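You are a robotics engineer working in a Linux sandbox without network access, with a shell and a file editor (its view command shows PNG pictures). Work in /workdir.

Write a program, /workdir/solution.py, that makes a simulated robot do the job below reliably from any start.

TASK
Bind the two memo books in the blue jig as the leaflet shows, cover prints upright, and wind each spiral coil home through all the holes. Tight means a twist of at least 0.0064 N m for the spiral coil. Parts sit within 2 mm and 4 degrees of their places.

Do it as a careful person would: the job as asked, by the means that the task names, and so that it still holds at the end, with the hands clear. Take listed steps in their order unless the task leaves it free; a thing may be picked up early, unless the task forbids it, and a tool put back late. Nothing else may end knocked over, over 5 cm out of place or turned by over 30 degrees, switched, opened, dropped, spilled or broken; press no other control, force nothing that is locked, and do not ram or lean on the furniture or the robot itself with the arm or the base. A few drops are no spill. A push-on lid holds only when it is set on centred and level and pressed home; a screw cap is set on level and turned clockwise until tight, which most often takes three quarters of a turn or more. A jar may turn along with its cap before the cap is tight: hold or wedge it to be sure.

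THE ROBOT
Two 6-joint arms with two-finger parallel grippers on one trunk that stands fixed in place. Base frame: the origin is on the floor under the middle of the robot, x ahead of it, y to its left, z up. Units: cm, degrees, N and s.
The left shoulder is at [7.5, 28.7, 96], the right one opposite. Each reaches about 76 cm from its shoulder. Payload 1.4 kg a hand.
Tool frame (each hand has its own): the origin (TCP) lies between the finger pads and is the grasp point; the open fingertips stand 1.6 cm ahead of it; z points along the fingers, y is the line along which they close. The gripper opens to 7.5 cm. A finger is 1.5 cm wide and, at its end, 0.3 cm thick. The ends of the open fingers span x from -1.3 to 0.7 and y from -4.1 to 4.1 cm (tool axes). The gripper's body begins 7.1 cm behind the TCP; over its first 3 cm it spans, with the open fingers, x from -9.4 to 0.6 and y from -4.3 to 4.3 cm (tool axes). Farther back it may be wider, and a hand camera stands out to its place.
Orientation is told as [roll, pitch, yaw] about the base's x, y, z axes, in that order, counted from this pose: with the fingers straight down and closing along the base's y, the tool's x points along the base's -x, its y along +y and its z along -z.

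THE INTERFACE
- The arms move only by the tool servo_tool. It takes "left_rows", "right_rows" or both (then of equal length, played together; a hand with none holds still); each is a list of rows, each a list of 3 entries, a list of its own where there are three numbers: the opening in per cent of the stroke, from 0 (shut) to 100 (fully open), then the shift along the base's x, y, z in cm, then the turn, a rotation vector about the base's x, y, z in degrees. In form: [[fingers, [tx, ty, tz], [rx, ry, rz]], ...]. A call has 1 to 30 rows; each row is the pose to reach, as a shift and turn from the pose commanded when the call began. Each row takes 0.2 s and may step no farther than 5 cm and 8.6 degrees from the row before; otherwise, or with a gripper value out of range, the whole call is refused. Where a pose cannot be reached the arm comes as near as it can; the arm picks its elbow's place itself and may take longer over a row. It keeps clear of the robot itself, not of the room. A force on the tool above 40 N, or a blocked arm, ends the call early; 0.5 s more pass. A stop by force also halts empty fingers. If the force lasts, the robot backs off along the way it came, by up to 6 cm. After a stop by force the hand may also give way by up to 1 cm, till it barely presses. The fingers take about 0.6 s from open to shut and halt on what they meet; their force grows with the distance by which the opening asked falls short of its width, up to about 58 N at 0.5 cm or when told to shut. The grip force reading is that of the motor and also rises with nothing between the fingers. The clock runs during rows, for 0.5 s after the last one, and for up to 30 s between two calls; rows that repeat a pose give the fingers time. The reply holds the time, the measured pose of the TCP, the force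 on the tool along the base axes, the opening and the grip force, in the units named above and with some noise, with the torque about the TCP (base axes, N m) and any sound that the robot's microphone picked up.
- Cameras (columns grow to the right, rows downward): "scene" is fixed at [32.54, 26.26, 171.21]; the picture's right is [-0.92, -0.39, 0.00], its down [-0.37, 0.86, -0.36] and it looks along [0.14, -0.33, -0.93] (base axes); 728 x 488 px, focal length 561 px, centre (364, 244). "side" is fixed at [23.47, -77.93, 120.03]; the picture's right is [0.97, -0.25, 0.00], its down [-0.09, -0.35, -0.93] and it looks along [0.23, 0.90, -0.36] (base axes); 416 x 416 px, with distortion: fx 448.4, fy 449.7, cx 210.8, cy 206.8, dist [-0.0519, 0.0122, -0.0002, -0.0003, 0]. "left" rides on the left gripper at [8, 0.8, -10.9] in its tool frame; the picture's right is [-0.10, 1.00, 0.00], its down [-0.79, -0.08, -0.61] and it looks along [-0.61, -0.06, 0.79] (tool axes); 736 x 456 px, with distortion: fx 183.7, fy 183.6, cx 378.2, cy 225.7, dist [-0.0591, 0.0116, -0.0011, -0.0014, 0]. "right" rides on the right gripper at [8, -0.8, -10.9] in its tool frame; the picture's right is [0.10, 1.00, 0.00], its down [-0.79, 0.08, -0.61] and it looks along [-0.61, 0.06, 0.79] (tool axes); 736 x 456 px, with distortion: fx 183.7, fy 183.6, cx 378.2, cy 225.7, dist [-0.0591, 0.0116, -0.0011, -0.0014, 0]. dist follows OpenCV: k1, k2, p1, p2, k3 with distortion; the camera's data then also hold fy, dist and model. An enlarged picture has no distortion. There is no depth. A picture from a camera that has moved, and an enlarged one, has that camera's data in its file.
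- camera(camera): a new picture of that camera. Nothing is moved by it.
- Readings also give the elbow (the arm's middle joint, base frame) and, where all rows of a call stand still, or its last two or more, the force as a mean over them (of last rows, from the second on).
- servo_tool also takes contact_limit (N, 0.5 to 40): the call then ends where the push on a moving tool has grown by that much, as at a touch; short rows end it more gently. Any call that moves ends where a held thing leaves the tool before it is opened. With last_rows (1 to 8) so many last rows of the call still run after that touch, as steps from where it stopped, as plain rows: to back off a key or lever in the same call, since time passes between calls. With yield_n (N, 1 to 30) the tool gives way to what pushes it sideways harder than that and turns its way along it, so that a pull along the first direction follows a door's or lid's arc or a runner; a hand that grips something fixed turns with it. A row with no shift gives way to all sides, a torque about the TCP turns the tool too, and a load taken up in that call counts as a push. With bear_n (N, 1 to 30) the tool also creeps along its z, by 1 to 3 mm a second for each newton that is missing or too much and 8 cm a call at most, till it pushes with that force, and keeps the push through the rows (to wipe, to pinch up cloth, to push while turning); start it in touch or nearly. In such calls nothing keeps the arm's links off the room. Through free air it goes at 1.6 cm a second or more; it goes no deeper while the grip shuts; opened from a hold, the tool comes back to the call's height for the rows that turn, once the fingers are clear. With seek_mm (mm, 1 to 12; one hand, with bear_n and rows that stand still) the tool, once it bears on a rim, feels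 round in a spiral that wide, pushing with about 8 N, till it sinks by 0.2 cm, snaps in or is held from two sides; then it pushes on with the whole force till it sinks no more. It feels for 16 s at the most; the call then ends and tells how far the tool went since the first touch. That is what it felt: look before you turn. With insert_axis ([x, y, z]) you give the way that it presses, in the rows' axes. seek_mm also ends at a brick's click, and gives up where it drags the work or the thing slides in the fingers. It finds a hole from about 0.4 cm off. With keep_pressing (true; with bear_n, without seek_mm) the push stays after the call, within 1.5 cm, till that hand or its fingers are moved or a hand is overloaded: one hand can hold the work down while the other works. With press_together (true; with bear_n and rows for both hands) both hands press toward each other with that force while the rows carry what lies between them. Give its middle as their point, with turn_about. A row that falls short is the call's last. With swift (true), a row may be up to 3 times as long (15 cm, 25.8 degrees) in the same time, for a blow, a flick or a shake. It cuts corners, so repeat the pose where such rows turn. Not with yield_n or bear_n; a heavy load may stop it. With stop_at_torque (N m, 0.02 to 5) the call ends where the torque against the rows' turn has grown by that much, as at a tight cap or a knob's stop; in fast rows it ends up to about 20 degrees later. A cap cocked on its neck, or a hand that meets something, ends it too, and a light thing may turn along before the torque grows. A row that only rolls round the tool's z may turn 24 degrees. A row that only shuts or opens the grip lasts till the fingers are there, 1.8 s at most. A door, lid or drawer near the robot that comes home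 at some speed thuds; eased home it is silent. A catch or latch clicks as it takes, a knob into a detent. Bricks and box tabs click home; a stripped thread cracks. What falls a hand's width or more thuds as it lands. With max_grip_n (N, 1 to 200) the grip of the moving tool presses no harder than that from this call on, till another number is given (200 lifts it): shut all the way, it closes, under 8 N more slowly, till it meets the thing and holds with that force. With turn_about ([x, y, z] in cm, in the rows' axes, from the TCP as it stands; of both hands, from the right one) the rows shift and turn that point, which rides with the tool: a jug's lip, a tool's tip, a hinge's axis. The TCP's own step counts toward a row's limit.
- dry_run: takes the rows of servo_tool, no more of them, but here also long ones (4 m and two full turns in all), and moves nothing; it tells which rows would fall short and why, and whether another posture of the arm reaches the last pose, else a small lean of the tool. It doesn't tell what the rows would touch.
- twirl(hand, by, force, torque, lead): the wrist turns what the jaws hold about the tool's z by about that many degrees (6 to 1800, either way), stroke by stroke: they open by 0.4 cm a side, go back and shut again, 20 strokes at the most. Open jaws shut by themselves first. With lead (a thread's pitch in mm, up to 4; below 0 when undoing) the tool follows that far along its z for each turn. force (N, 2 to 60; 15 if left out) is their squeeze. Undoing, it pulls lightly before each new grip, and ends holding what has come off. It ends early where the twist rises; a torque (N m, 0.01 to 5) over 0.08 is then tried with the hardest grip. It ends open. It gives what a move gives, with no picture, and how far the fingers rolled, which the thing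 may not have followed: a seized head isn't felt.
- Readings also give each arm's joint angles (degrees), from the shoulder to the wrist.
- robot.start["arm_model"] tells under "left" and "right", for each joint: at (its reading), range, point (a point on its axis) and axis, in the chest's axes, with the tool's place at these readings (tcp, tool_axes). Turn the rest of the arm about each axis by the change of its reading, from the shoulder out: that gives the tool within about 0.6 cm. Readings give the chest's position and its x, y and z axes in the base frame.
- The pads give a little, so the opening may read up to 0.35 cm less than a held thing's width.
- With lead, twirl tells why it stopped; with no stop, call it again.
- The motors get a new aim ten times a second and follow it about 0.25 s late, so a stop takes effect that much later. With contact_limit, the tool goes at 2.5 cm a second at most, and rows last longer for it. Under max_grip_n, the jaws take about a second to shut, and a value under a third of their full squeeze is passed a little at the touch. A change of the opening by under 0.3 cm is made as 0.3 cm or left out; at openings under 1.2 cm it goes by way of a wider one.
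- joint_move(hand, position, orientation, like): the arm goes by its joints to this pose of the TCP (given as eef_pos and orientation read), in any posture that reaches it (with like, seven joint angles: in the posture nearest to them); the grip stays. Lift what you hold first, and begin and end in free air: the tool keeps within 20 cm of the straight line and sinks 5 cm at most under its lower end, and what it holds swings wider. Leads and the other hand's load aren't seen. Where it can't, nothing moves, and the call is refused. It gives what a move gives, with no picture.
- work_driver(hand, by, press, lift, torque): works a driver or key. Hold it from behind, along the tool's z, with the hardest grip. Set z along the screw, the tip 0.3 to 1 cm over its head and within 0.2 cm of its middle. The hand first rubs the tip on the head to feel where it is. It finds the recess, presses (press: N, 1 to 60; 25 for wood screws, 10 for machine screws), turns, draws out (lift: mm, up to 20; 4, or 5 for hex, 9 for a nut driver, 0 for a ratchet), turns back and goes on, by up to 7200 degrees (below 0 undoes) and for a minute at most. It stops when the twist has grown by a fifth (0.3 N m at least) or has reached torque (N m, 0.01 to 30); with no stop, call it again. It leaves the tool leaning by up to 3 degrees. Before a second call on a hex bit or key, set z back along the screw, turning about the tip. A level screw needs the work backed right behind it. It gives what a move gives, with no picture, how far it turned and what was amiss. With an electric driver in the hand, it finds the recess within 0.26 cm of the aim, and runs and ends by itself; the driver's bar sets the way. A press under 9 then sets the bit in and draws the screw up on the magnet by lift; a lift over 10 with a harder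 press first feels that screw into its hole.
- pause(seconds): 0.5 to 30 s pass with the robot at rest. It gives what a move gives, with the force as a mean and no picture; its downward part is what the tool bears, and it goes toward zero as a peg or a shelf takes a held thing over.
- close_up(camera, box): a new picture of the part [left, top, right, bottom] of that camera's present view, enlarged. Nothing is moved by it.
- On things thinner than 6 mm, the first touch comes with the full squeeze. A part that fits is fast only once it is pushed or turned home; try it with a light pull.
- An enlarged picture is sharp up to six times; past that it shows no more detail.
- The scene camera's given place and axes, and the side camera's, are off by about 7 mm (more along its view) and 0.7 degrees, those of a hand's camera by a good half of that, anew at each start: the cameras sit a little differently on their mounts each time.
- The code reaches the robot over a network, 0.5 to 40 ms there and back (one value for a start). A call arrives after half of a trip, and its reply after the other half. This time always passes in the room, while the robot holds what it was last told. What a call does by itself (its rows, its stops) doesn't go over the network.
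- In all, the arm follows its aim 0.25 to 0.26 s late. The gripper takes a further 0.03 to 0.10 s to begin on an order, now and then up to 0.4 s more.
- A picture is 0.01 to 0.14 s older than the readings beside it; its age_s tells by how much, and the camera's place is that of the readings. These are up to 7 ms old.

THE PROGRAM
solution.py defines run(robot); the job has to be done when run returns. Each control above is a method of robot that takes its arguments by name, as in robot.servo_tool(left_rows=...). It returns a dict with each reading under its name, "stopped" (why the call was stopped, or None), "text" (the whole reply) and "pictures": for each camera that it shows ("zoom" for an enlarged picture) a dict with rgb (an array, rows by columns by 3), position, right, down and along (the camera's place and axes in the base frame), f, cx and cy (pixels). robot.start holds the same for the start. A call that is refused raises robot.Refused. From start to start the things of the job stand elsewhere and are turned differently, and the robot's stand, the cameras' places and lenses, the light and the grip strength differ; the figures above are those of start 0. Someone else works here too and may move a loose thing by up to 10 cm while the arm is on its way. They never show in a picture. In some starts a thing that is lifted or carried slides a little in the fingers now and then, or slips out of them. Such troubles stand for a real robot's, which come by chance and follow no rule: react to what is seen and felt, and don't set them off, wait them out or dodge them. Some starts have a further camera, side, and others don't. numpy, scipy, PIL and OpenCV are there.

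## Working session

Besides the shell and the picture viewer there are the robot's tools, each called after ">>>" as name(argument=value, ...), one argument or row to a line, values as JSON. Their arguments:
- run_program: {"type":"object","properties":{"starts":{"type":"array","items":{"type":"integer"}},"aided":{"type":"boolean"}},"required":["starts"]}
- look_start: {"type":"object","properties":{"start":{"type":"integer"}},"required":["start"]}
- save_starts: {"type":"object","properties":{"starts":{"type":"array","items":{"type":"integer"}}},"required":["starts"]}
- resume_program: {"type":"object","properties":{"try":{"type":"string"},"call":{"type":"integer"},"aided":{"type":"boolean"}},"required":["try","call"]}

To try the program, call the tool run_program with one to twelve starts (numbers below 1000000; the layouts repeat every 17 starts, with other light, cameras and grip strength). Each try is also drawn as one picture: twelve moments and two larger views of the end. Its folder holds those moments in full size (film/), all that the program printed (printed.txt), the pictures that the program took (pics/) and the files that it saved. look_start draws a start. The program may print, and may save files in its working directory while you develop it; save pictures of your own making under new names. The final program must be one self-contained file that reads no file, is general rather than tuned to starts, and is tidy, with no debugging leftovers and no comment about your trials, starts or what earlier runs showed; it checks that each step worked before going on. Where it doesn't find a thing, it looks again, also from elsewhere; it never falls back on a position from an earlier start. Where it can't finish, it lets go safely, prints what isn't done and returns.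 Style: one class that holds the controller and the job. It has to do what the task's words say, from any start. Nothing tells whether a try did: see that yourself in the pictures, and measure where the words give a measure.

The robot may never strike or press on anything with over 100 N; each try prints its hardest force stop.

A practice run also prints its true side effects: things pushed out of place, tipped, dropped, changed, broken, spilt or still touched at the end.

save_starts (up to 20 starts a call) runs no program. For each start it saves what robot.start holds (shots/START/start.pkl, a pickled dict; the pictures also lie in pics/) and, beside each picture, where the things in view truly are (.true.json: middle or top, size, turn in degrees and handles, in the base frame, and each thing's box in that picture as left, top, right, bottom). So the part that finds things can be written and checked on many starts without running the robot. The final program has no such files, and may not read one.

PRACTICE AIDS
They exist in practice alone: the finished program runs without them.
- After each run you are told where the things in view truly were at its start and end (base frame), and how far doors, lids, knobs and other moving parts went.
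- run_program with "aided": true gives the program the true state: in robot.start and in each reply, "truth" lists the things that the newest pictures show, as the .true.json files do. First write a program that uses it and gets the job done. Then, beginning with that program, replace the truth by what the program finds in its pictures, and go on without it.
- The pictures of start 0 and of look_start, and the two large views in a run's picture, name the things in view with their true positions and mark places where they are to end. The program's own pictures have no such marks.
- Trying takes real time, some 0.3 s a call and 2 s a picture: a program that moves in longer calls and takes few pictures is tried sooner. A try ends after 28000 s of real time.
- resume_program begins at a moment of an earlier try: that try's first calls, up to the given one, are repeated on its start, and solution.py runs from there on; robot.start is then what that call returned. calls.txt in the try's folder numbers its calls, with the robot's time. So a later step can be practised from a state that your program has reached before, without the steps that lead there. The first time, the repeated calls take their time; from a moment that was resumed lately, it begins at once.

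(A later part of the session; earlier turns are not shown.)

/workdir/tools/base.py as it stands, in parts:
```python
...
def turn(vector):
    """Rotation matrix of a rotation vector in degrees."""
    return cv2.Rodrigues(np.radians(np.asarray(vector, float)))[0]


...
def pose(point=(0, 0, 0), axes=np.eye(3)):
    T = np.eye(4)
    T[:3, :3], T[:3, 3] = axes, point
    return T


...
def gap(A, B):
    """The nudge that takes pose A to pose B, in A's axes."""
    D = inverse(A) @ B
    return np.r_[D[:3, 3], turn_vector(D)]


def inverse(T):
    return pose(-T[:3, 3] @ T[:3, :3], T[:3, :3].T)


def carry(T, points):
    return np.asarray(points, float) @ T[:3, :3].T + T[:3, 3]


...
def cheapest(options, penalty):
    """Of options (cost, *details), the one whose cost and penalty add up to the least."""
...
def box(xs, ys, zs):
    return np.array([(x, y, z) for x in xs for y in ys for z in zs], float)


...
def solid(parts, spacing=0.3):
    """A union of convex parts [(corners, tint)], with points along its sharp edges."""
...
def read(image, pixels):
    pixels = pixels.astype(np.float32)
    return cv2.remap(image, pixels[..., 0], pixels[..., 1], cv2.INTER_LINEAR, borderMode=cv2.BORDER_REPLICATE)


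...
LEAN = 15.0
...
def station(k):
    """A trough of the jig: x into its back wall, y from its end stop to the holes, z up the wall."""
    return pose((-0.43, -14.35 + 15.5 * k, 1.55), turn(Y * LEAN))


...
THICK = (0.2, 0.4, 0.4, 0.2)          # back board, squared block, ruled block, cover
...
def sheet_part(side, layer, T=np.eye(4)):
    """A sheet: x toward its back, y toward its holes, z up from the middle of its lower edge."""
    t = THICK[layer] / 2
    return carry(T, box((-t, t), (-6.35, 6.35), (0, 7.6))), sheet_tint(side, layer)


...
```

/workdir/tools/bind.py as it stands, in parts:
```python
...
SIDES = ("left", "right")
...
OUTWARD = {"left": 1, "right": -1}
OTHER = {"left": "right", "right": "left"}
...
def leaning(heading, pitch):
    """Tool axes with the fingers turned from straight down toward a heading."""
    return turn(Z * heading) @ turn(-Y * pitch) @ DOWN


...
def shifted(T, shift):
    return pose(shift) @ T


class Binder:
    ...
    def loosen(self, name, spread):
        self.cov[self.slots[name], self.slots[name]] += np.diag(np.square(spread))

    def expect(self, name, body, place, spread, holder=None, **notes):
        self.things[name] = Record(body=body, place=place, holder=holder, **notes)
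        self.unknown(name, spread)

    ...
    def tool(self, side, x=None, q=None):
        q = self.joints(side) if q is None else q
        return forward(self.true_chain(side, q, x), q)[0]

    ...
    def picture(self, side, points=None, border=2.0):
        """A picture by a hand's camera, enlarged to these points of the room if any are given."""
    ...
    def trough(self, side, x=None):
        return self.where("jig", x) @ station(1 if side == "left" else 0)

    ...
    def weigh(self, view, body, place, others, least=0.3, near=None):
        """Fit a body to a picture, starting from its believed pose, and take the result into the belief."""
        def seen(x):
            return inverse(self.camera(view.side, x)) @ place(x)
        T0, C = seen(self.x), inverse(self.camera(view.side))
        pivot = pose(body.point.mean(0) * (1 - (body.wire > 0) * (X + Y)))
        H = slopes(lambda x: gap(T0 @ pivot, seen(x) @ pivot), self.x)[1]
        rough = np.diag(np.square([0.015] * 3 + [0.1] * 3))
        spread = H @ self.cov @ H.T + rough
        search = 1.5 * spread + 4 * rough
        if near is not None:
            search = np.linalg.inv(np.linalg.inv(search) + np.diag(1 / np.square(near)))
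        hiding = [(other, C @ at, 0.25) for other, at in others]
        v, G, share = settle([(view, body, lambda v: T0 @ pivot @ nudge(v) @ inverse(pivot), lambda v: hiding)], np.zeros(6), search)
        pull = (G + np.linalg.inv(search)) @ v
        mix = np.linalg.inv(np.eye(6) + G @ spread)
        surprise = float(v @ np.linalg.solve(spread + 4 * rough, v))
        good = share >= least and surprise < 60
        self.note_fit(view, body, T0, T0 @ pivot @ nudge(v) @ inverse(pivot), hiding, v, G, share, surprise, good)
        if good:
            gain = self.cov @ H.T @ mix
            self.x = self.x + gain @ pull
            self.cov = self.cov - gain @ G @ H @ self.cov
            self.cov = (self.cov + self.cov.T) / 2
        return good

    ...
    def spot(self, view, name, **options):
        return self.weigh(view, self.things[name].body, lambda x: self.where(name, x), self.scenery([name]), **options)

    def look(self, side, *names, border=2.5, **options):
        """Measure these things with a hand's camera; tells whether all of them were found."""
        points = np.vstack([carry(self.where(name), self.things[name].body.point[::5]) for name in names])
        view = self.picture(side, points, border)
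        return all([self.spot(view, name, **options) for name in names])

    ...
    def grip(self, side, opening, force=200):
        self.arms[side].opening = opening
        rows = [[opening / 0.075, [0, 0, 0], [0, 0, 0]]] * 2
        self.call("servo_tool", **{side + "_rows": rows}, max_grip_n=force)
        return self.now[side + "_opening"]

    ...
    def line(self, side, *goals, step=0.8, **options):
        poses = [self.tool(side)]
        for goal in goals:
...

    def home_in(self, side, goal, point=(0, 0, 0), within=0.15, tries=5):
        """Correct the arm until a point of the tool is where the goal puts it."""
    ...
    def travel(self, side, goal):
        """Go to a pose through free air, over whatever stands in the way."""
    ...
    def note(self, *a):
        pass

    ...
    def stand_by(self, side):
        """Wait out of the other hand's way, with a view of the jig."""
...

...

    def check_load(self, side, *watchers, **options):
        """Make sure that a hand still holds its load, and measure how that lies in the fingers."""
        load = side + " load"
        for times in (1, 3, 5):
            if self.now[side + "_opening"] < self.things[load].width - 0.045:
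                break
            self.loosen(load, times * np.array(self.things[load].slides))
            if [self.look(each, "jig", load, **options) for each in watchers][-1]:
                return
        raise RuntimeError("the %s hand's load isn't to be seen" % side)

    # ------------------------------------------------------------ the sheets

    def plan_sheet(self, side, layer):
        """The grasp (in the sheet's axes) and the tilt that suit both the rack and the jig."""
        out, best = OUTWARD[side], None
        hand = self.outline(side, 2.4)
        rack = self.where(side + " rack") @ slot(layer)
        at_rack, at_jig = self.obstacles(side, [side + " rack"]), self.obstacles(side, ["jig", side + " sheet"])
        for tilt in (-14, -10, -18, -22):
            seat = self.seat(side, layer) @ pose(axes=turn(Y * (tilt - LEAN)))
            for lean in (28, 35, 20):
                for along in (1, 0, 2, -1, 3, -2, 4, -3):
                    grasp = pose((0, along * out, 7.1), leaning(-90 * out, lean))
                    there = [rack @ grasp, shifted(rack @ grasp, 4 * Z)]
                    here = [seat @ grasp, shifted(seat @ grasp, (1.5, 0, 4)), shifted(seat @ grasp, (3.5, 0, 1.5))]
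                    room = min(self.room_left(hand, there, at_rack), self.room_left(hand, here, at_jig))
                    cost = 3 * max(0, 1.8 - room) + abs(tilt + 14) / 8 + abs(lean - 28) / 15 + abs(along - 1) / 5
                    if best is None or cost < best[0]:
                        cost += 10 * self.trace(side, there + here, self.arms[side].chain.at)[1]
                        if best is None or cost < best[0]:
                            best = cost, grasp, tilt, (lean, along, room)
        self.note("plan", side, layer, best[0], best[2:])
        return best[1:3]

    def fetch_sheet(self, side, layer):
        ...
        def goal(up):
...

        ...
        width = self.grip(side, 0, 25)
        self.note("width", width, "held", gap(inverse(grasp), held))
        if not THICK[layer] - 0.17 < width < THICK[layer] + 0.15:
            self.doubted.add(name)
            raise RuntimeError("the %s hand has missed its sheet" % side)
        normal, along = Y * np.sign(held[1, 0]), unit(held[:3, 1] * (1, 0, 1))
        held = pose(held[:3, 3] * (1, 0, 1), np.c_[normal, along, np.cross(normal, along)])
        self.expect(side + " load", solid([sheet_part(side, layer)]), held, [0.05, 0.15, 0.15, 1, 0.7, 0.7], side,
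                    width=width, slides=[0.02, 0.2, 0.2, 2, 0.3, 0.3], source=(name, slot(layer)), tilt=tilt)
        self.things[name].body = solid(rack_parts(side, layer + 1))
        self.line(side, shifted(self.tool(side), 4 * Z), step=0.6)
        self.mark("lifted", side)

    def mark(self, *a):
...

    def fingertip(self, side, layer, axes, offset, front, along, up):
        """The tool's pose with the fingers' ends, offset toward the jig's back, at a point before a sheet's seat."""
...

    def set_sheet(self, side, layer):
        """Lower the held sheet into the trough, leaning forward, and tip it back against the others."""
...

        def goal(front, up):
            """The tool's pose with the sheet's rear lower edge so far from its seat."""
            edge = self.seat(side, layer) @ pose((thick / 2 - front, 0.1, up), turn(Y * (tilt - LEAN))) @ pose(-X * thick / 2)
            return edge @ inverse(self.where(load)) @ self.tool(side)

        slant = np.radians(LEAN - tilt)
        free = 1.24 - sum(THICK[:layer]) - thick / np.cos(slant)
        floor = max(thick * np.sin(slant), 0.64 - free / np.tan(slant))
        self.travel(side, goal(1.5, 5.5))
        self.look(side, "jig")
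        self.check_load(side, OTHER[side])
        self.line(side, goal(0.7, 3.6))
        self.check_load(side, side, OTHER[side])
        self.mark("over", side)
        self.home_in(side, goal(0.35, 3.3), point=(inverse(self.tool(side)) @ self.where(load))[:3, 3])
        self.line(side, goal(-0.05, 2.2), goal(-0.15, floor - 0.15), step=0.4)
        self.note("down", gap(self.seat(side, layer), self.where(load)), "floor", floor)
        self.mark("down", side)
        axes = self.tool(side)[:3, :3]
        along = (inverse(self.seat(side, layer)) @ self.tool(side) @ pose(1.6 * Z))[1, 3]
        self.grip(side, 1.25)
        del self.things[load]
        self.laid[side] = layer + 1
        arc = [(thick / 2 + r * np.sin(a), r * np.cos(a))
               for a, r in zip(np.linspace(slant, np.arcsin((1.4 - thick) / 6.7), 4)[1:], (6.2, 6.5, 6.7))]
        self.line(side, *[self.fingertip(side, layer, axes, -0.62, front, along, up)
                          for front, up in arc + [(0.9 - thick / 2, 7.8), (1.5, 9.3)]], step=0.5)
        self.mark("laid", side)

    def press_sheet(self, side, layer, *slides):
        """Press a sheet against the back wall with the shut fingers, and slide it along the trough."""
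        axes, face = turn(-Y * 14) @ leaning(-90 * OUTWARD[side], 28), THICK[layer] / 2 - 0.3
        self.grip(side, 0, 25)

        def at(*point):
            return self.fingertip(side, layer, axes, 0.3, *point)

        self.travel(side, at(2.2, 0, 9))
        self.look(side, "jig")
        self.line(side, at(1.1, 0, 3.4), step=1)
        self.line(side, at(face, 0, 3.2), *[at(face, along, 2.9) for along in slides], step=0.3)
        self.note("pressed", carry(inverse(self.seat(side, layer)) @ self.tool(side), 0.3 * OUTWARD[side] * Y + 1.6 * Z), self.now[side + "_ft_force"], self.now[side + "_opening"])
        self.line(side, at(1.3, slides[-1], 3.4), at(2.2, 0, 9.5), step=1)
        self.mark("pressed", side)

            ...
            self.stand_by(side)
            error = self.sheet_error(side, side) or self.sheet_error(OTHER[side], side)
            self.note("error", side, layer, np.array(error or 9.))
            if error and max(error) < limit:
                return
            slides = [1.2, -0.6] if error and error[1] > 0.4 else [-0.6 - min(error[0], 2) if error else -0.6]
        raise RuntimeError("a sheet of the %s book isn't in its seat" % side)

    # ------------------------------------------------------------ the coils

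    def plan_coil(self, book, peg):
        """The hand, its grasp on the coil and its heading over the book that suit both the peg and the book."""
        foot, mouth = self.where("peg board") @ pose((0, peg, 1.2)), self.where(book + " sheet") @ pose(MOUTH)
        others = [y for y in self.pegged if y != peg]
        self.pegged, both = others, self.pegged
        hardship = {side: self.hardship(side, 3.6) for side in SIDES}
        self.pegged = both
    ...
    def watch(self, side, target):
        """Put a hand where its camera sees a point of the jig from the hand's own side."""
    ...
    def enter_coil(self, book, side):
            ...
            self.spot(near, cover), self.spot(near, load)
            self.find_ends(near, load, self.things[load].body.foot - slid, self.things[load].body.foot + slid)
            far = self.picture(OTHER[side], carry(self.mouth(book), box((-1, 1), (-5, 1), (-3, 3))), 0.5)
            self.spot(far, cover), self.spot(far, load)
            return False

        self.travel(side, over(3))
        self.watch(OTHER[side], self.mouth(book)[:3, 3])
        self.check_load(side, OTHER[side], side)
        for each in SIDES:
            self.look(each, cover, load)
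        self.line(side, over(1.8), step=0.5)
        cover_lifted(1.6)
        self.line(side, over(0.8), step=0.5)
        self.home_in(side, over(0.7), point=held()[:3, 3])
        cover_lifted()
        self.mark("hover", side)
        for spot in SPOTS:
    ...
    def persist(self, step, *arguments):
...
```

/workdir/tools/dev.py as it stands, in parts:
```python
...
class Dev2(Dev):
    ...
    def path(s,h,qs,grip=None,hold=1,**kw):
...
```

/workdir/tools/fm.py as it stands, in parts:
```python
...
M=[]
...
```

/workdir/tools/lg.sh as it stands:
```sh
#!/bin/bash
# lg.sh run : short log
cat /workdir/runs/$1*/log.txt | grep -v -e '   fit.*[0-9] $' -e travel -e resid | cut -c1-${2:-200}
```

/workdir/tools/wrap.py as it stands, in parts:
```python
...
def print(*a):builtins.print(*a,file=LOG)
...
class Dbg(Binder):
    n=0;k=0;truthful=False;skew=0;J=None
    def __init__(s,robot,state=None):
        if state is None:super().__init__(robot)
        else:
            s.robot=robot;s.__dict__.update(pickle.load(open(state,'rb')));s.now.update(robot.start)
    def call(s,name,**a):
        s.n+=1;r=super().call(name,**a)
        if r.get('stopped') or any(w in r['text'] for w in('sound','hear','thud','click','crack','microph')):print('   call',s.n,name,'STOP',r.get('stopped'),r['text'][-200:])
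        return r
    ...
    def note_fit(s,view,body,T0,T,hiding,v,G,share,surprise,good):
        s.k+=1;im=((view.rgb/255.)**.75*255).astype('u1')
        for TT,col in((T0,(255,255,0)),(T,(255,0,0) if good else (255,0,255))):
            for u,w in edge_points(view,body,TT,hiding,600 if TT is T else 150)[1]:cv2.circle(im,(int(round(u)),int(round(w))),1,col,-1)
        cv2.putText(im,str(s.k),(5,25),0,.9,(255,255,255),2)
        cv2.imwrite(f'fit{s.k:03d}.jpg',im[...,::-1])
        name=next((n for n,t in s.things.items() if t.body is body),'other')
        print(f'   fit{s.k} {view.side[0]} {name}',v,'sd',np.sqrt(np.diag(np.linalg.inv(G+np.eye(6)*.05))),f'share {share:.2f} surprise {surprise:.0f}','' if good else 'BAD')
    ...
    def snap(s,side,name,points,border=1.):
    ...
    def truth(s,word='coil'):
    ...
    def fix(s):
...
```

```bash
cd /workdir/tools; python3 - <<'E'
s=open('bind.py').read()
def rep(a,b):
    global s
    assert s.count(a)==1,a
    s=s.replace(a,b)
def between(a,b,new):
    global s
    i=s.index(a);j=s.index(b,i);s=s[:i]+new+s[j:]
between("    def check_load(","    # ------------------------------------------------------------ the sheets",'''    def check_load(self, side, watcher, **options):
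        """Make sure that a hand still holds its load, and measure how that now lies in the fingers."""
        load = side + " load"
        self.loosen(load, self.things[load].slides)
        for _ in range(3):
            if self.now[side + "_opening"] < self.things[load].width - 0.04:
                break
            view = self.picture(watcher, carry(self.where(load), self.things[load].body.corners), 4)
            self.spot(view, "jig")
            if self.spot(view, load, least=0.5):
                return
            self.loosen(load, self.things[load].slides)
        raise RuntimeError("the %s hand's load isn't to be seen" % side)

''')
rep("slides=[0.02, 0.2, 0.2, 2, 0.3, 0.3]","slides=[0.02, 0.6, 0.6, 5, 0.2, 0.2]")
rep("grasp = pose((0, along * out, 7.1)","grasp = pose((0, along * out, 6.6)")
between("        def goal(front, up):","        axes = self.tool(side)[:3, :3]\n        along",'''        def goal(front, up, along=0.1):
            """The tool's pose with the sheet's rear lower edge so far from its seat."""
            edge = self.seat(side, layer) @ pose((thick / 2 - front, along, up), turn(Y * (tilt - LEAN))) @ pose(-X * thick / 2)
            return edge @ inverse(self.where(load)) @ self.tool(side)

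        slant = np.radians(LEAN - tilt)
        free = 1.24 - sum(THICK[:layer]) - thick / np.cos(slant)
        floor = max(thick * np.sin(slant), 0.64 - free / np.tan(slant))
        self.travel(side, goal(1.5, 5.5))
        self.look(side, "jig")
        self.check_load(side, OTHER[side])
        for left in (2, 1, 0):
            self.line(side, goal(0.7, 3.6))
            self.check_load(side, OTHER[side])
            self.look(side, "jig", load)
            self.mark("over", side)
            self.home_in(side, goal(0.35, 3.3), point=(inverse(self.tool(side)) @ self.where(load))[:3, 3])
            self.line(side, goal(-0.05, 2.2), goal(-0.15, floor + 0.2), step=0.4)
            self.check_load(side, OTHER[side])
            miss = gap(self.seat(side, layer), self.where(load))
            self.note("down", miss, "floor", floor)
            if -0.3 < miss[1] < 0.7 and miss[2] < floor + 0.7 and abs(miss[3]) < 3.5:
                break
            self.line(side, shifted(self.tool(side), 3.5 * Z))
            if not left:
                raise RuntimeError("a sheet doesn't go down into the %s trough" % side)
        self.line(side, goal(-0.15, floor, -0.1), goal(-0.15, floor - 0.15, -0.3), step=0.3)
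        self.mark("down", side)
''')
between("    def press_sheet(","    # ------------------------------------------------------------ the coils",'''    def press_sheet(self, side, layer):
        """Press a sheet flat against the back wall with the shut fingers."""
        axes, face = turn(-Y * 14) @ leaning(-90 * OUTWARD[side], 28), THICK[layer] / 2 - 0.3
        self.grip(side, 0, 25)

        def at(front, up):
            return self.fingertip(side, layer, axes, 0.3, front, 0, up)

        self.travel(side, at(2.2, 9))
        self.look(side, "jig")
        self.line(side, at(1.1, 3.4), step=1)
        self.line(side, at(face, 3.2), at(face, 2.9), step=0.3)
        self.line(side, at(1.3, 3.4), at(2.2, 9.5), step=1)
        self.mark("pressed", side)

    def touch_up(self, side, layer, spot, *moves):
        """Lead a spot of the shut fingers along a sheet's upper front edge, through points (along, up)."""
        def at(lean, along, up):
            point, axes = carry(self.seat(side, layer), (-THICK[layer] / 2, along, 7.6 + up)), leaning(0, lean)
            return pose(point - axes @ spot, axes)

        self.grip(side, 0, 25)
        hardship = self.hardship(side, 0, ["jig", "left sheet", "right sheet"])
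        _, lean = cheapest([(lean / 20, lean) for lean in (5, 15, 25, 35)], lambda lean: hardship([at(lean, *move) for move in moves]))
        self.travel(side, at(lean, moves[0][0], moves[0][1] + 2.5))
        self.look(side, "jig")
        self.home_in(side, at(lean, moves[0][0], moves[0][1] + 1.8), spot)
        self.line(side, *[at(lean, *move) for move in moves], at(lean, moves[-1][0], moves[-1][1] + 2.5), step=0.3)
        self.note("touched", lean, moves)

    def sheet_error(self, side, book):
        """How far the front sheet of a book is from its seat: along the trough, and upward at its two ends."""
        name, layer = book + " sheet", self.laid[book] - 1
        seat = inverse(self.where("jig")) @ self.seat(book, layer) @ pose((-0.04, -0.03, 0.04), turn(Y * 0.6))
        view = self.picture(side, carry(self.trough(book), box((-2, 1), (-2, 15), (-2, 10))), 1)
        self.spot(view, "jig")
        self.expect(name, solid([sheet_part(book, layer)], 0.15), seat, [0.06, 0.5, 0.4, 3, 0.7, 0.3], "jig")
        if not self.spot(view, name, least=0.5):
            return None
        ends = carry(inverse(self.where("jig") @ seat) @ self.where(name), [(0, -6.35, 0), (0, 6.35, 0)])
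        return ends[:, 1].mean(), *ends[:, 2]

    def lay(self, side, layer):
        """Bring a sheet from its rack to its seat."""
        if self.laid[side] == layer:
            if side + " load" not in self.things:
                self.fetch_sheet(side, layer)
            self.set_sheet(side, layer)
        self.press_sheet(side, layer)
        for limit in (0.13, 0.15, 0.18, 0.2, 0.2):
            self.stand_by(side)
            error = self.sheet_error(side, side) or self.sheet_error(OTHER[side], side)
            self.note("error", side, layer, np.array(error or 9.))
            if error is None:
                break
            along, low, high = error
            if along < limit and max(low, high) < limit + 0.04:
                return
            if low > 1.2:
                self.touch_up(side, layer, (-0.3, 0.4, 0.7), (along - 6.4, low), (-5.2, low), (-5.8, low))
            elif max(low, high) > limit + 0.04:
                where = 4 * np.clip((high - low) / max(low, high), -1, 1)
                self.touch_up(side, layer, (0, 0, 1.6), (where, max(low, high) + 0.3), (where, -0.6), (where, 0.5))
            else:
                self.touch_up(side, layer, (-0.3, -0.4, 0.7), (6.9 + along, 0), (6.1, 0), (6.9, 0))
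        raise RuntimeError("a sheet of the %s book isn't in its seat" % side)

''')
rep('''        self.check_load(side, OTHER[side], side)
''','''        self.check_load(side, OTHER[side])
''')
open('bind.py','w').write(s)
w=open('wrap.py').read()
w=w.replace("        s.k+=1;im=((view.rgb/255.)**.75*255).astype('u1')\n        for TT","        s.k+=1;im=((view.rgb/255.)**.75*255).astype('u1')\n        if s.cases:pickle.dump(({**view.__dict__,'log':None,'rgb':cv2.imencode('.png',view.rgb)[1]},body,T0,T,hiding,s.search,next((n for n,t in s.things.items() if t.body is body),'other')),open(f'case{s.k:03d}.pkl','wb'))\n        for TT")
w=w.replace("n=0;k=0;","n=0;k=0;cases=False;")
open('wrap.py','w').write(w)
s=open('bind.py').read()
rep("        hiding = [(other, C @ at, 0.25)","        self.search = search\n        hiding = [(other, C @ at, 0.25)")
open('bind.py','w').write(s)
E
cat > ../solution.py <<'E'
import sys; sys.path.insert(0,'/workdir/tools')
from wrap import *
import builtins
def run(robot):
    d=Dbg(robot,'/workdir/runs/042_start3/state253.pkl').fix();d.cases=True
    try:
        d.lay('right',3)
        for b in SIDES:d.persist(d.bind,b)
    except RuntimeError as e:builtins.print('FAILED',e)
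E
python3 -c "import bind"
```

```text
(no output)
```

>>> resume_program(
  try="042_start3",
  call=253,
)

```text
start 3: the program ran to its end; ended at 568 s after 59 calls; force stops 0; side effects: none; picture: runs/043_start3/film.png
truly, at the start (base frame, cm): back board middle [43.8, 23.6, 78.4], turned -103.0 degrees; squared block middle [40.3, 24.5, 78.4], turned -103.0 degrees; ruled block middle [36.8, 25.3, 78.4], turned -103.0 degrees; front cover middle [33.3, 26.1, 78.4], turned -103.0 degrees; back board middle [45.8, -8.8, 78.4], turned -63.0 degrees; squared block middle [42.6, -10.5, 78.4], turned -63.0 degrees; ruled block middle [39.4, -12.1, 78.4], turned -63.0 degrees; front cover middle [36.2, -13.8, 78.4], turned -63.0 degrees; spiral coil middle [36.0, 10.2, 80.1], turned -119.0 degrees; spiral coil middle [32.2, 3.2, 80.1], turned -119.0 degrees; sheet rack middle [38.5, 24.8, 75.3], turned -103.0 degrees; peg board middle [34.1, 6.7, 76.1], turned -119.0 degrees; type galley middle [41.5, -65.5, 74.4], turned -90.0 degrees; sheet rack middle [41.0, -11.3, 75.3], turned -63.0 degrees; leaflet middle [70.2, 13.4, 87.3], turned -89.0 degrees
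truly, at the end (base frame, cm): back board middle [52.4, 17.0, 79.3], turned -90.0 degrees; squared block middle [52.1, 17.0, 79.4], turned -90.0 degrees; ruled block middle [51.7, 17.0, 79.5], turned -90.0 degrees; front cover middle [51.4, 17.0, 79.6], turned -90.0 degrees; back board middle [52.4, 1.6, 79.4], turned -90.0 degrees; squared block middle [52.1, 1.7, 79.4], turned -90.0 degrees; ruled block middle [51.7, 1.7, 79.5], turned -90.0 degrees; front cover middle [51.5, 1.6, 80.0], turned -90.0 degrees; spiral coil middle [36.0, 10.2, 80.1], turned -119.0 degrees; spiral coil middle [32.2, 3.2, 80.1], turned -119.0 degrees; leaflet middle [70.2, 13.4, 87.3], turned -89.0 degrees; peg board middle [34.1, 6.7, 76.1], turned -119.0 degrees; sheet rack middle [41.1, -11.3, 75.3], turned -63.0 degrees; sheet rack middle [38.6, 24.8, 75.3], turned -103.0 degrees; parts bin middle [12.0, 64.0, 109.3], turned 0.0 degrees
FAILED a sheet of the right book isn't in its seat
```

```bash
cd /workdir; tools/lg.sh 043 170; ls runs/043_start3/*.jpg | tr '\n' ' ' | sed 's/runs.043_start3.//g'
```

```text
== pressed right call 259 t=445.8
   error right 3 [0.13 0.28 0.54]
   touched 25 ((np.float64(1.9490936505276915), np.float64(0.8447508094774241)), (np.float64(1.9490936505276915), -0.6), (np.float64(1.9490936505276915), 0.5))
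   error right 3 [0.13 0.18 0.56]
   touched 35 ((np.float64(2.7126281013050786), np.float64(0.8569666531529891)), (np.float64(2.7126281013050786), -0.6), (np.float64(2.7126281013050786), 0.5))
   error right 3 [0.14 0.17 0.55]
   touched 35 ((np.float64(2.747327977019975), np.float64(0.8477495436814089)), (np.float64(2.747327977019975), -0.6), (np.float64(2.747327977019975), 0.5))
   error right 3 [0.14 0.17 0.55]
   touched 35 ((np.float64(2.746515571635719), np.float64(0.8487102374285886)), (np.float64(2.746515571635719), -0.6), (np.float64(2.746515571635719), 0.5))
   error right 3 [0.14 0.17 0.55]
   touched 35 ((np.float64(2.7316509942160767), np.float64(0.8458834681598926)), (np.float64(2.7316509942160767), -0.6), (np.float64(2.7316509942160767), 0.5))
fit110.jpg fit111.jpg fit112.jpg fit113.jpg fit114.jpg fit115.jpg fit116.jpg fit117.jpg fit118.jpg fit119.jpg fit120.jpg fit121.jpg fit122.jpg fit123.jpg fit124.jpg fit125.jpg 
```

```bash
cd /workdir; cat > solution.py <<'E'
import sys; sys.path.insert(0,'/workdir/tools')
from wrap import *
import builtins
def run(robot):
    d=Dbg(robot,'/workdir/runs/042_start3/state253.pkl').fix()
    d.stand_by('right')
    for book in ('right','left'):
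        d.watch('left',carry(d.trough(book),(-.6,12.7,2)))
        d.look('left','jig')
        d.snap('left',book+'_low',carry(d.trough(book),box((-2,1),(11,13),(-.5,2.5))),.2)
        d.snap('left',book+'_all',carry(d.trough(book),box((-2,1),(11,13),(-.5,8))),.2)
    d.truth('board');d.truth('block');d.truth('cover')
E
```

```text
(no output)
```

>>> resume_program(
  try="042_start3",
  call=253,
  aided=true,
)

```text
start 3: the program ran to its end; ended at 454 s after 9 calls; force stops 0; side effects: none; picture: runs/044_start3/film.png
truly, at the start (base frame, cm): back board middle [43.8, 23.6, 78.4], turned -103.0 degrees; squared block middle [40.3, 24.5, 78.4], turned -103.0 degrees; ruled block middle [36.8, 25.3, 78.4], turned -103.0 degrees; front cover middle [33.3, 26.1, 78.4], turned -103.0 degrees; back board middle [45.8, -8.8, 78.4], turned -63.0 degrees; squared block middle [42.6, -10.5, 78.4], turned -63.0 degrees; ruled block middle [39.4, -12.1, 78.4], turned -63.0 degrees; front cover middle [36.2, -13.8, 78.4], turned -63.0 degrees; spiral coil middle [36.0, 10.2, 80.1], turned -119.0 degrees; spiral coil middle [32.2, 3.2, 80.1], turned -119.0 degrees; sheet rack middle [38.5, 24.8, 75.3], turned -103.0 degrees; peg board middle [34.1, 6.7, 76.1], turned -119.0 degrees; type galley middle [41.5, -65.5, 74.4], turned -90.0 degrees; sheet rack middle [41.0, -11.3, 75.3], turned -63.0 degrees; leaflet middle [70.2, 13.4, 87.3], turned -89.0 degrees
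truly, at the end (base frame, cm): back board middle [52.4, 17.0, 79.3], turned -90.0 degrees; squared block middle [52.1, 17.0, 79.4], turned -90.0 degrees; ruled block middle [51.7, 17.0, 79.5], turned -90.0 degrees; front cover middle [51.4, 17.0, 79.6], turned -90.0 degrees; back board middle [52.4, 1.6, 79.4], turned -90.0 degrees; squared block middle [52.1, 1.7, 79.4], turned -90.0 degrees; ruled block middle [51.7, 1.7, 79.5], turned -89.0 degrees; front cover middle [51.5, 1.7, 80.1], turned -89.0 degrees; spiral coil middle [36.0, 10.2, 80.1], turned -119.0 degrees; spiral coil middle [32.2, 3.2, 80.1], turned -119.0 degrees; sheet rack middle [38.6, 24.8, 75.3], turned -103.0 degrees; sheet rack middle [41.1, -11.3, 75.3], turned -63.0 degrees; leaflet middle [70.2, 13.4, 87.3], turned -89.0 degrees; peg board middle [34.1, 6.7, 76.1], turned -119.0 degrees
```

```bash
cd /workdir; grep truth runs/044*/log.txt | cut -c1-200; python3 tools/fm.py 044 2 1 right_low.png left_low.png right_all.png left_all.png; python3 -c "
import cv2
im=cv2.imread('v/a.png');cv2.imwrite('v/a.png',((im/255.)**.65*255).astype('u1'))"
```

```text
      truth {'name': 'back board', 'centre': [52.4, 17.0, 79.3], 'size': [12.7, 0.2, 7.6], 'yaw': -90.0, 'tilt': 15, 'foot_top_z': [75.6, 83.0]}
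      truth {'name': 'back board', 'centre': [52.4, 1.6, 79.4], 'size': [12.7, 0.2, 7.6], 'yaw': -90.0, 'tilt': 15, 'foot_top_z': [75.7, 83.1]}
      truth {'name': 'peg board', 'centre': [34.1, 6.7, 76.1], 'size': [14.0, 5.0, 4.2], 'yaw': -119.0, 'tilt': 0, 'foot_top_z': [74.0, 78.2]}
      truth {'name': 'squared block', 'centre': [52.1, 17.0, 79.4], 'size': [12.7, 0.4, 7.6], 'yaw': -90.0, 'tilt': 15, 'foot_top_z': [75.7, 83.1]}
      truth {'name': 'ruled block', 'centre': [51.7, 17.0, 79.5], 'size': [12.7, 0.4, 7.6], 'yaw': -90.0, 'tilt': 15, 'foot_top_z': [75.8, 83.2]}
      truth {'name': 'squared block', 'centre': [52.1, 1.7, 79.4], 'size': [12.7, 0.4, 7.6], 'yaw': -90.0, 'tilt': 15, 'foot_top_z': [75.7, 83.2]}
      truth {'name': 'ruled block', 'centre': [51.7, 1.7, 79.5], 'size': [12.7, 0.4, 7.6], 'yaw': -89.0, 'tilt': 14, 'foot_top_z': [75.8, 83.3]}
      truth {'name': 'front cover', 'centre': [51.4, 17.0, 79.6], 'size': [12.7, 0.2, 7.6], 'yaw': -90.0, 'tilt': 15, 'foot_top_z': [75.9, 83.3]}
      truth {'name': 'front cover', 'centre': [51.5, 1.7, 80.1], 'size': [12.7, 0.2, 7.6], 'yaw': -89.0, 'tilt': 15, 'foot_top_z': [76.2, 84.0]}
```

View /workdir/v/a.png

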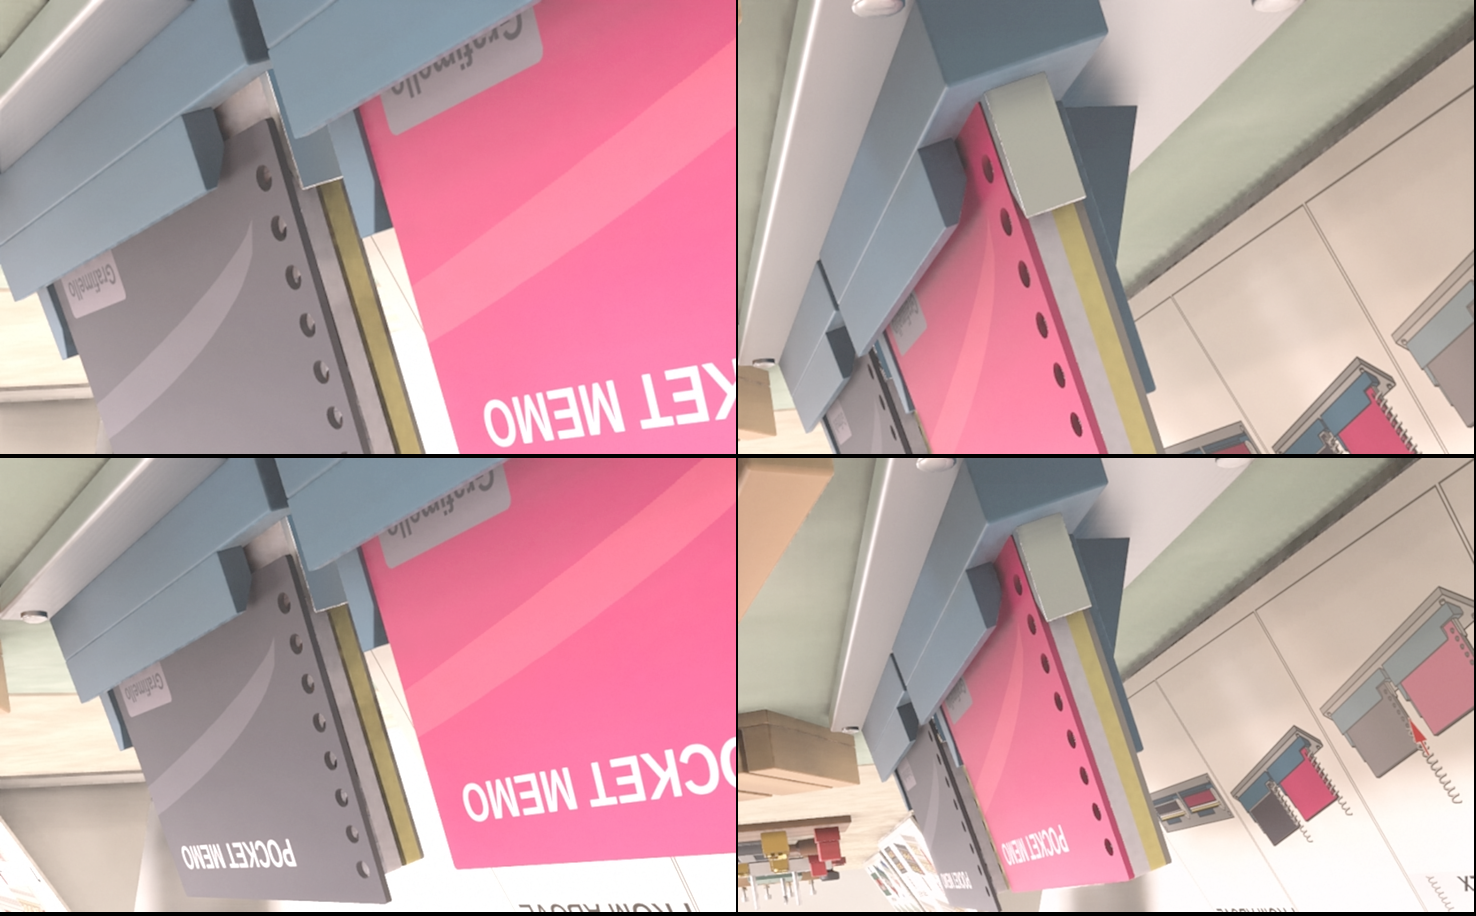

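```bash
cd /workdir/tools; python3 - <<'E'
from base import *
import pickle
np.set_printoptions(precision=2,suppress=True)
def rays(name,k,px):
    v,cam,tool,W,_=pickle.load(open(f'/workdir/runs/044_start3/{name}.pkl','rb'))
    T=inverse(W['jig']@station(k))@cam
    s=min(736/v.rgb.shape[1],456/v.rgb.shape[0])
    d=np.c_[(np.array(px)/s-v.centre)/v.f,np.ones(len(px))]@T[:3,:3].T
    return T[:3,3],d
def hit(e,d,ax,val):return e+d*((val-e[ax])/d[:,ax])[:,None]
e,d=rays('left_low',1,[(247,93),(307,74),(293,215),(345,200)]);print(e)
print('floor',hit(e,d[:2],2,0))
for y in(12.8,12.9,13.0):print(y,hit(e,d,1,y).ravel())
e,d=rays('left_all',1,[(1117-738,889-458),(1131-738,879-458),(1168-738,864-458)]);print('top corners',hit(e,d,2,7.6).ravel())
e,d=rays('left_low',1,[(1068-738,330),(1078-738,330),(1103-738,330),(1121-738,330),(1131-738,330)]);print('layers',hit(e,d,1,12.72)[:,0])
e,d=rays('right_low',0,[(262,72),(307,186),(342,180)]);print(e)
for y in(12.8,12.9,13.0):print(y,hit(e,d,1,y).ravel())
E
cd ..; python3 -c "
import cv2,numpy as np
a=cv2.imread('runs/044_start3/left_low.png');b=cv2.imread('runs/044_start3/right_low.png');print(a.shape,b.shape)
im=np.hstack([cv2.resize(a[40:280,200:420],None,fx=3,fy=3,interpolation=cv2.INTER_CUBIC),cv2.resize(b[40:280,200:420],None,fx=3,fy=3,interpolation=cv2.INTER_CUBIC)])
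cv2.imwrite('v/a.png',((im/255.)**.65*255).astype('u1'))"
```

```text
[-8.61 35.34  5.77]
floor [[-1.03 12.93  0.  ]
 [ 0.05 12.83  0.  ]]
12.8 [-0.99 12.8  -0.03  0.06 12.8  -0.01 -0.93 12.8   1.88 -0.01 12.8   1.94]
12.9 [-1.02 12.9  -0.01  0.02 12.9   0.02 -0.96 12.9   1.9  -0.05 12.9   1.95]
13.0 [-1.06 13.    0.02 -0.02 13.    0.04 -1.   13.    1.92 -0.08 13.    1.97]
top corners [-2.2  14.95  7.6  -1.53 14.01  7.6  -0.63 14.07  7.6 ]
layers [-0.95 -0.79 -0.37 -0.07  0.1 ]
[-13.77  34.67   3.56]
12.8 [-0.94 12.8  -0.07 -0.74 12.8   1.82 -0.03 12.8   1.9 ]
12.9 [-0.99 12.9  -0.06 -0.8  12.9   1.83 -0.09 12.9   1.91]
13.0 [-1.05 13.   -0.04 -0.86 13.    1.84 -0.15 13.    1.91]
(454, 736, 3) (454, 736, 3)
```

View /workdir/v/a.png

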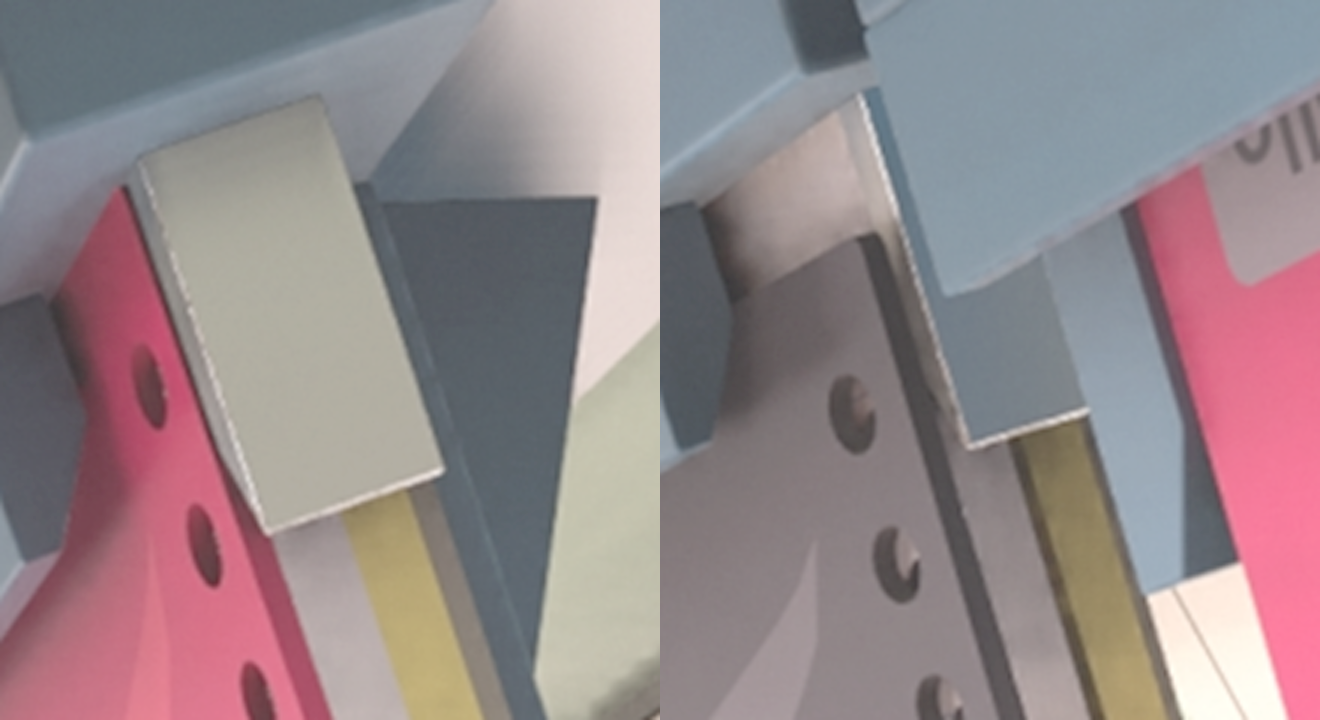

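```bash
cd /workdir/tools; python3 - <<'E'
s=open('bind.py').read()
def rep(a,b):
    global s
    assert s.count(a)==1,a
    s=s.replace(a,b)
def between(a,b,new):
    global s
    i=s.index(a);j=s.index(b,i);s=s[:i]+new+s[j:]
rep("def goal(front, up, along=0.1):","def goal(front, up, along=-0.05):")
rep("self.line(side, goal(-0.05, 2.2), goal(-0.15, floor + 0.2), step=0.4)","self.line(side, goal(0.05, 2.6), goal(-0.1, 1.8, -0.25), goal(-0.15, floor + 0.1, -0.3), step=0.3)")
rep("if -0.3 < miss[1] < 0.7 and miss[2] < floor + 0.7 and abs(miss[3]) < 3.5:","if abs(miss[1]) < 0.4 and miss[2] < floor + 0.6 and abs(miss[3]) < 3.5:")
rep("self.line(side, goal(-0.15, floor, -0.1), goal(-0.15, floor - 0.15, -0.3), step=0.3)","self.line(side, goal(-0.15, floor - 0.15, -0.3), step=0.3)")
between("            if low > 1.2:","        raise RuntimeError(\"a sheet of the %s book",'''            if low > 1.2:
                self.touch_up(side, layer, (-0.3, 0.4, 0.7), (along - 6.4, low), (-5.2, low), (-5.8, low))
            else:
                self.touch_up(side, layer, (-0.3, -0.4, 0.7), (6.9 + max(0, along), 0), (6, 0), (6.9, 0))
            self.press_sheet(side, layer)
            if max(low, high) > limit:
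                where = 4 * np.clip((high - low) / max(low, high), -1, 1)
                self.touch_up(side, layer, (0, 0, 1.6), (where, max(low, high) + 0.3), (where, -0.6), (where, 0.5))
''')
open('bind.py','w').write(s)
E
cat > ../solution.py <<'E'
import sys; sys.path.insert(0,'/workdir/tools')
from wrap import *
import builtins
def run(robot):
    d=Dbg(robot,'/workdir/runs/042_start3/state253.pkl').fix();d.cases=True
    try:
        d.lay('right',3)
        for b in SIDES:d.persist(d.bind,b)
    except RuntimeError as e:builtins.print('FAILED',e)
E
python3 -c "import bind"
```

```text
(no output)
```

>>> resume_program(
  try="042_start3",
  call=253,
)

```text
start 3: the program ran to its end; ended at 488 s after 26 calls; force stops 0; side effects: none; picture: runs/045_start3/film.png
truly, at the start (base frame, cm): back board middle [43.8, 23.6, 78.4], turned -103.0 degrees; squared block middle [40.3, 24.5, 78.4], turned -103.0 degrees; ruled block middle [36.8, 25.3, 78.4], turned -103.0 degrees; front cover middle [33.3, 26.1, 78.4], turned -103.0 degrees; back board middle [45.8, -8.8, 78.4], turned -63.0 degrees; squared block middle [42.6, -10.5, 78.4], turned -63.0 degrees; ruled block middle [39.4, -12.1, 78.4], turned -63.0 degrees; front cover middle [36.2, -13.8, 78.4], turned -63.0 degrees; spiral coil middle [36.0, 10.2, 80.1], turned -119.0 degrees; spiral coil middle [32.2, 3.2, 80.1], turned -119.0 degrees; sheet rack middle [38.5, 24.8, 75.3], turned -103.0 degrees; peg board middle [34.1, 6.7, 76.1], turned -119.0 degrees; type galley middle [41.5, -65.5, 74.4], turned -90.0 degrees; sheet rack middle [41.0, -11.3, 75.3], turned -63.0 degrees; leaflet middle [70.2, 13.4, 87.3], turned -89.0 degrees
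truly, at the end (base frame, cm): back board middle [52.4, 17.0, 79.3], turned -90.0 degrees; squared block middle [52.1, 17.0, 79.4], turned -90.0 degrees; ruled block middle [51.7, 17.0, 79.5], turned -90.0 degrees; front cover middle [51.4, 17.0, 79.6], turned -90.0 degrees; back board middle [52.4, 1.6, 79.4], turned -90.0 degrees; squared block middle [52.1, 1.7, 79.4], turned -90.0 degrees; ruled block middle [51.7, 1.6, 79.5], turned -90.0 degrees; front cover middle [51.5, 1.6, 80.1], turned -90.0 degrees; spiral coil middle [36.0, 10.2, 80.1], turned -119.0 degrees; spiral coil middle [32.2, 3.2, 80.1], turned -119.0 degrees; sheet rack middle [41.1, -11.3, 75.3], turned -63.0 degrees; peg board middle [34.1, 6.7, 76.1], turned -119.0 degrees; leaflet middle [70.2, 13.4, 87.3], turned -89.0 degrees; sheet rack middle [38.6, 24.8, 75.3], turned -103.0 degrees; parts bin middle [12.0, 64.0, 109.3], turned 0.0 degrees
FAILED a pose is out of the right arm's reach
```

```bash
cd /workdir/tools; python3 - <<'E'
s=open('bind.py').read()
def rep(a,b):
    global s
    assert s.count(a)==1,a
    s=s.replace(a,b)
def between(a,b,new):
    global s
    i=s.index(a);j=s.index(b,i);s=s[:i]+new+s[j:]
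between("    def touch_up(","    def sheet_error(",'''    def touch_up(self, book, spot, options, moves):
        """Lead a spot of the shut fingers through points (along, up) of a book's upper front edge.

        The options are (cost, hand, tool axes)."""
        layer = self.laid[book] - 1
        moves = [np.add(moves[0], (0, 2.3)), *moves, np.add(moves[-1], (0, 2.3))]

        def path(axes):
            points = carry(self.seat(book, layer), [(-THICK[layer] / 2, along, 7.6 + up) for along, up in moves])
            return [pose(point - axes @ spot, axes) for point in points]

        hardship = {side: self.hardship(side, 0, ["jig", "left sheet", "right sheet", OTHER[side] + " hand"]) for side in SIDES}
        cost, side, axes = cheapest(options, lambda side, axes: hardship[side](path(axes), 1.2))
        self.note("touch", cost, side, moves)
        self.stand_by(OTHER[side])
        self.grip(side, 0, 25)
        self.travel(side, path(axes)[0])
        self.look(side, "jig")
        self.home_in(side, shifted(path(axes)[0], -0.5 * Z), spot)
        self.line(side, *path(axes)[1:], step=0.3)
        self.stand_by(side)

    def shove_sheets(self, book, way, start, end, up=0):
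        """Push a book's sheets along the trough, by their upper corner."""
        options = [(lean / 20 + abs(heading) / 20, side, leaning(heading, lean))
                   for side in SIDES for lean in (15, 25, 35, 45) for heading in (0, -20 * OUTWARD[side])]
        self.touch_up(book, (-0.3, 0.4 * way, 0.7), options, [(start, up), (end, up), (end - 0.7 * way, up)])

    def tap_sheet(self, book, along, up):
        """Push a book's front sheet down by its upper edge."""
        options = [(tilt / 10, book, turn(-Y * tilt) @ leaning(-90 * OUTWARD[book], 28)) for tilt in (0, 7, 14, 21)]
        self.touch_up(book, (0.49, 0, 1.6), options, [(along, up + 0.3), (along, -0.6), (along, 0.5)])

''')
between("            if low > 1.2:","        raise RuntimeError(\"a sheet of the %s book",'''            if low > 1.2:
                self.shove_sheets(side, 1, along - 6.4, -5.2, low)
            else:
                self.shove_sheets(side, -1, 6.9 + max(0, along), 6)
            self.press_sheet(side, layer)
            if max(low, high) > limit:
                self.tap_sheet(side, 3 * np.clip((high - low) / max(low, high), -1, 1), max(low, high))
''')
open('bind.py','w').write(s)
E
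python3 -c "import bind"
```

```text
(no output)
```

>>> resume_program(
  try="042_start3",
  call=253,
)

```text
start 3: the program ran to its end; ended at 1693 s after 647 calls; force stops 0; side effects: none; picture: runs/046_start3/film.png
truly, at the start (base frame, cm): back board middle [43.8, 23.6, 78.4], turned -103.0 degrees; squared block middle [40.3, 24.5, 78.4], turned -103.0 degrees; ruled block middle [36.8, 25.3, 78.4], turned -103.0 degrees; front cover middle [33.3, 26.1, 78.4], turned -103.0 degrees; back board middle [45.8, -8.8, 78.4], turned -63.0 degrees; squared block middle [42.6, -10.5, 78.4], turned -63.0 degrees; ruled block middle [39.4, -12.1, 78.4], turned -63.0 degrees; front cover middle [36.2, -13.8, 78.4], turned -63.0 degrees; spiral coil middle [36.0, 10.2, 80.1], turned -119.0 degrees; spiral coil middle [32.2, 3.2, 80.1], turned -119.0 degrees; sheet rack middle [38.5, 24.8, 75.3], turned -103.0 degrees; peg board middle [34.1, 6.7, 76.1], turned -119.0 degrees; type galley middle [41.5, -65.5, 74.4], turned -90.0 degrees; sheet rack middle [41.0, -11.3, 75.3], turned -63.0 degrees; leaflet middle [70.2, 13.4, 87.3], turned -89.0 degrees
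truly, at the end (base frame, cm): back board middle [52.4, 17.0, 79.3], turned -90.0 degrees; squared block middle [52.1, 17.0, 79.4], turned -90.0 degrees; ruled block middle [51.7, 17.0, 79.5], turned -90.0 degrees; front cover middle [51.4, 17.0, 79.6], turned -90.0 degrees; back board middle [52.3, 1.6, 79.3], turned -90.0 degrees; squared block middle [52.1, 1.6, 79.4], turned -90.0 degrees; ruled block middle [51.7, 1.6, 79.5], turned -90.0 degrees; front cover middle [51.4, 1.6, 79.6], turned -90.0 degrees; spiral coil middle [52.3, 23.4, 81.0], turned -90.0 degrees; spiral coil middle [53.2, 7.9, 84.0], turned -165.0 degrees; sheet rack middle [38.6, 24.8, 75.3], turned -103.0 degrees; sheet rack middle [41.1, -11.3, 75.3], turned -63.0 degrees; peg board middle [34.2, 6.5, 76.1], turned -119.0 degrees; leaflet middle [70.2, 13.4, 87.3], turned -89.0 degrees; parts bin middle [12.0, 64.0, 109.3], turned 0.0 degrees
call 530 TROUBLE the coil doesn't catch in the left book
call 802 TROUBLE the coil of the right book doesn't turn
call 833 TROUBLE the coil of the right book doesn't turn
call 864 TROUBLE the coil of the right book doesn't turn
call 895 TROUBLE the coil of the right book doesn't turn
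FAILED the coil of the right book doesn't turn
```

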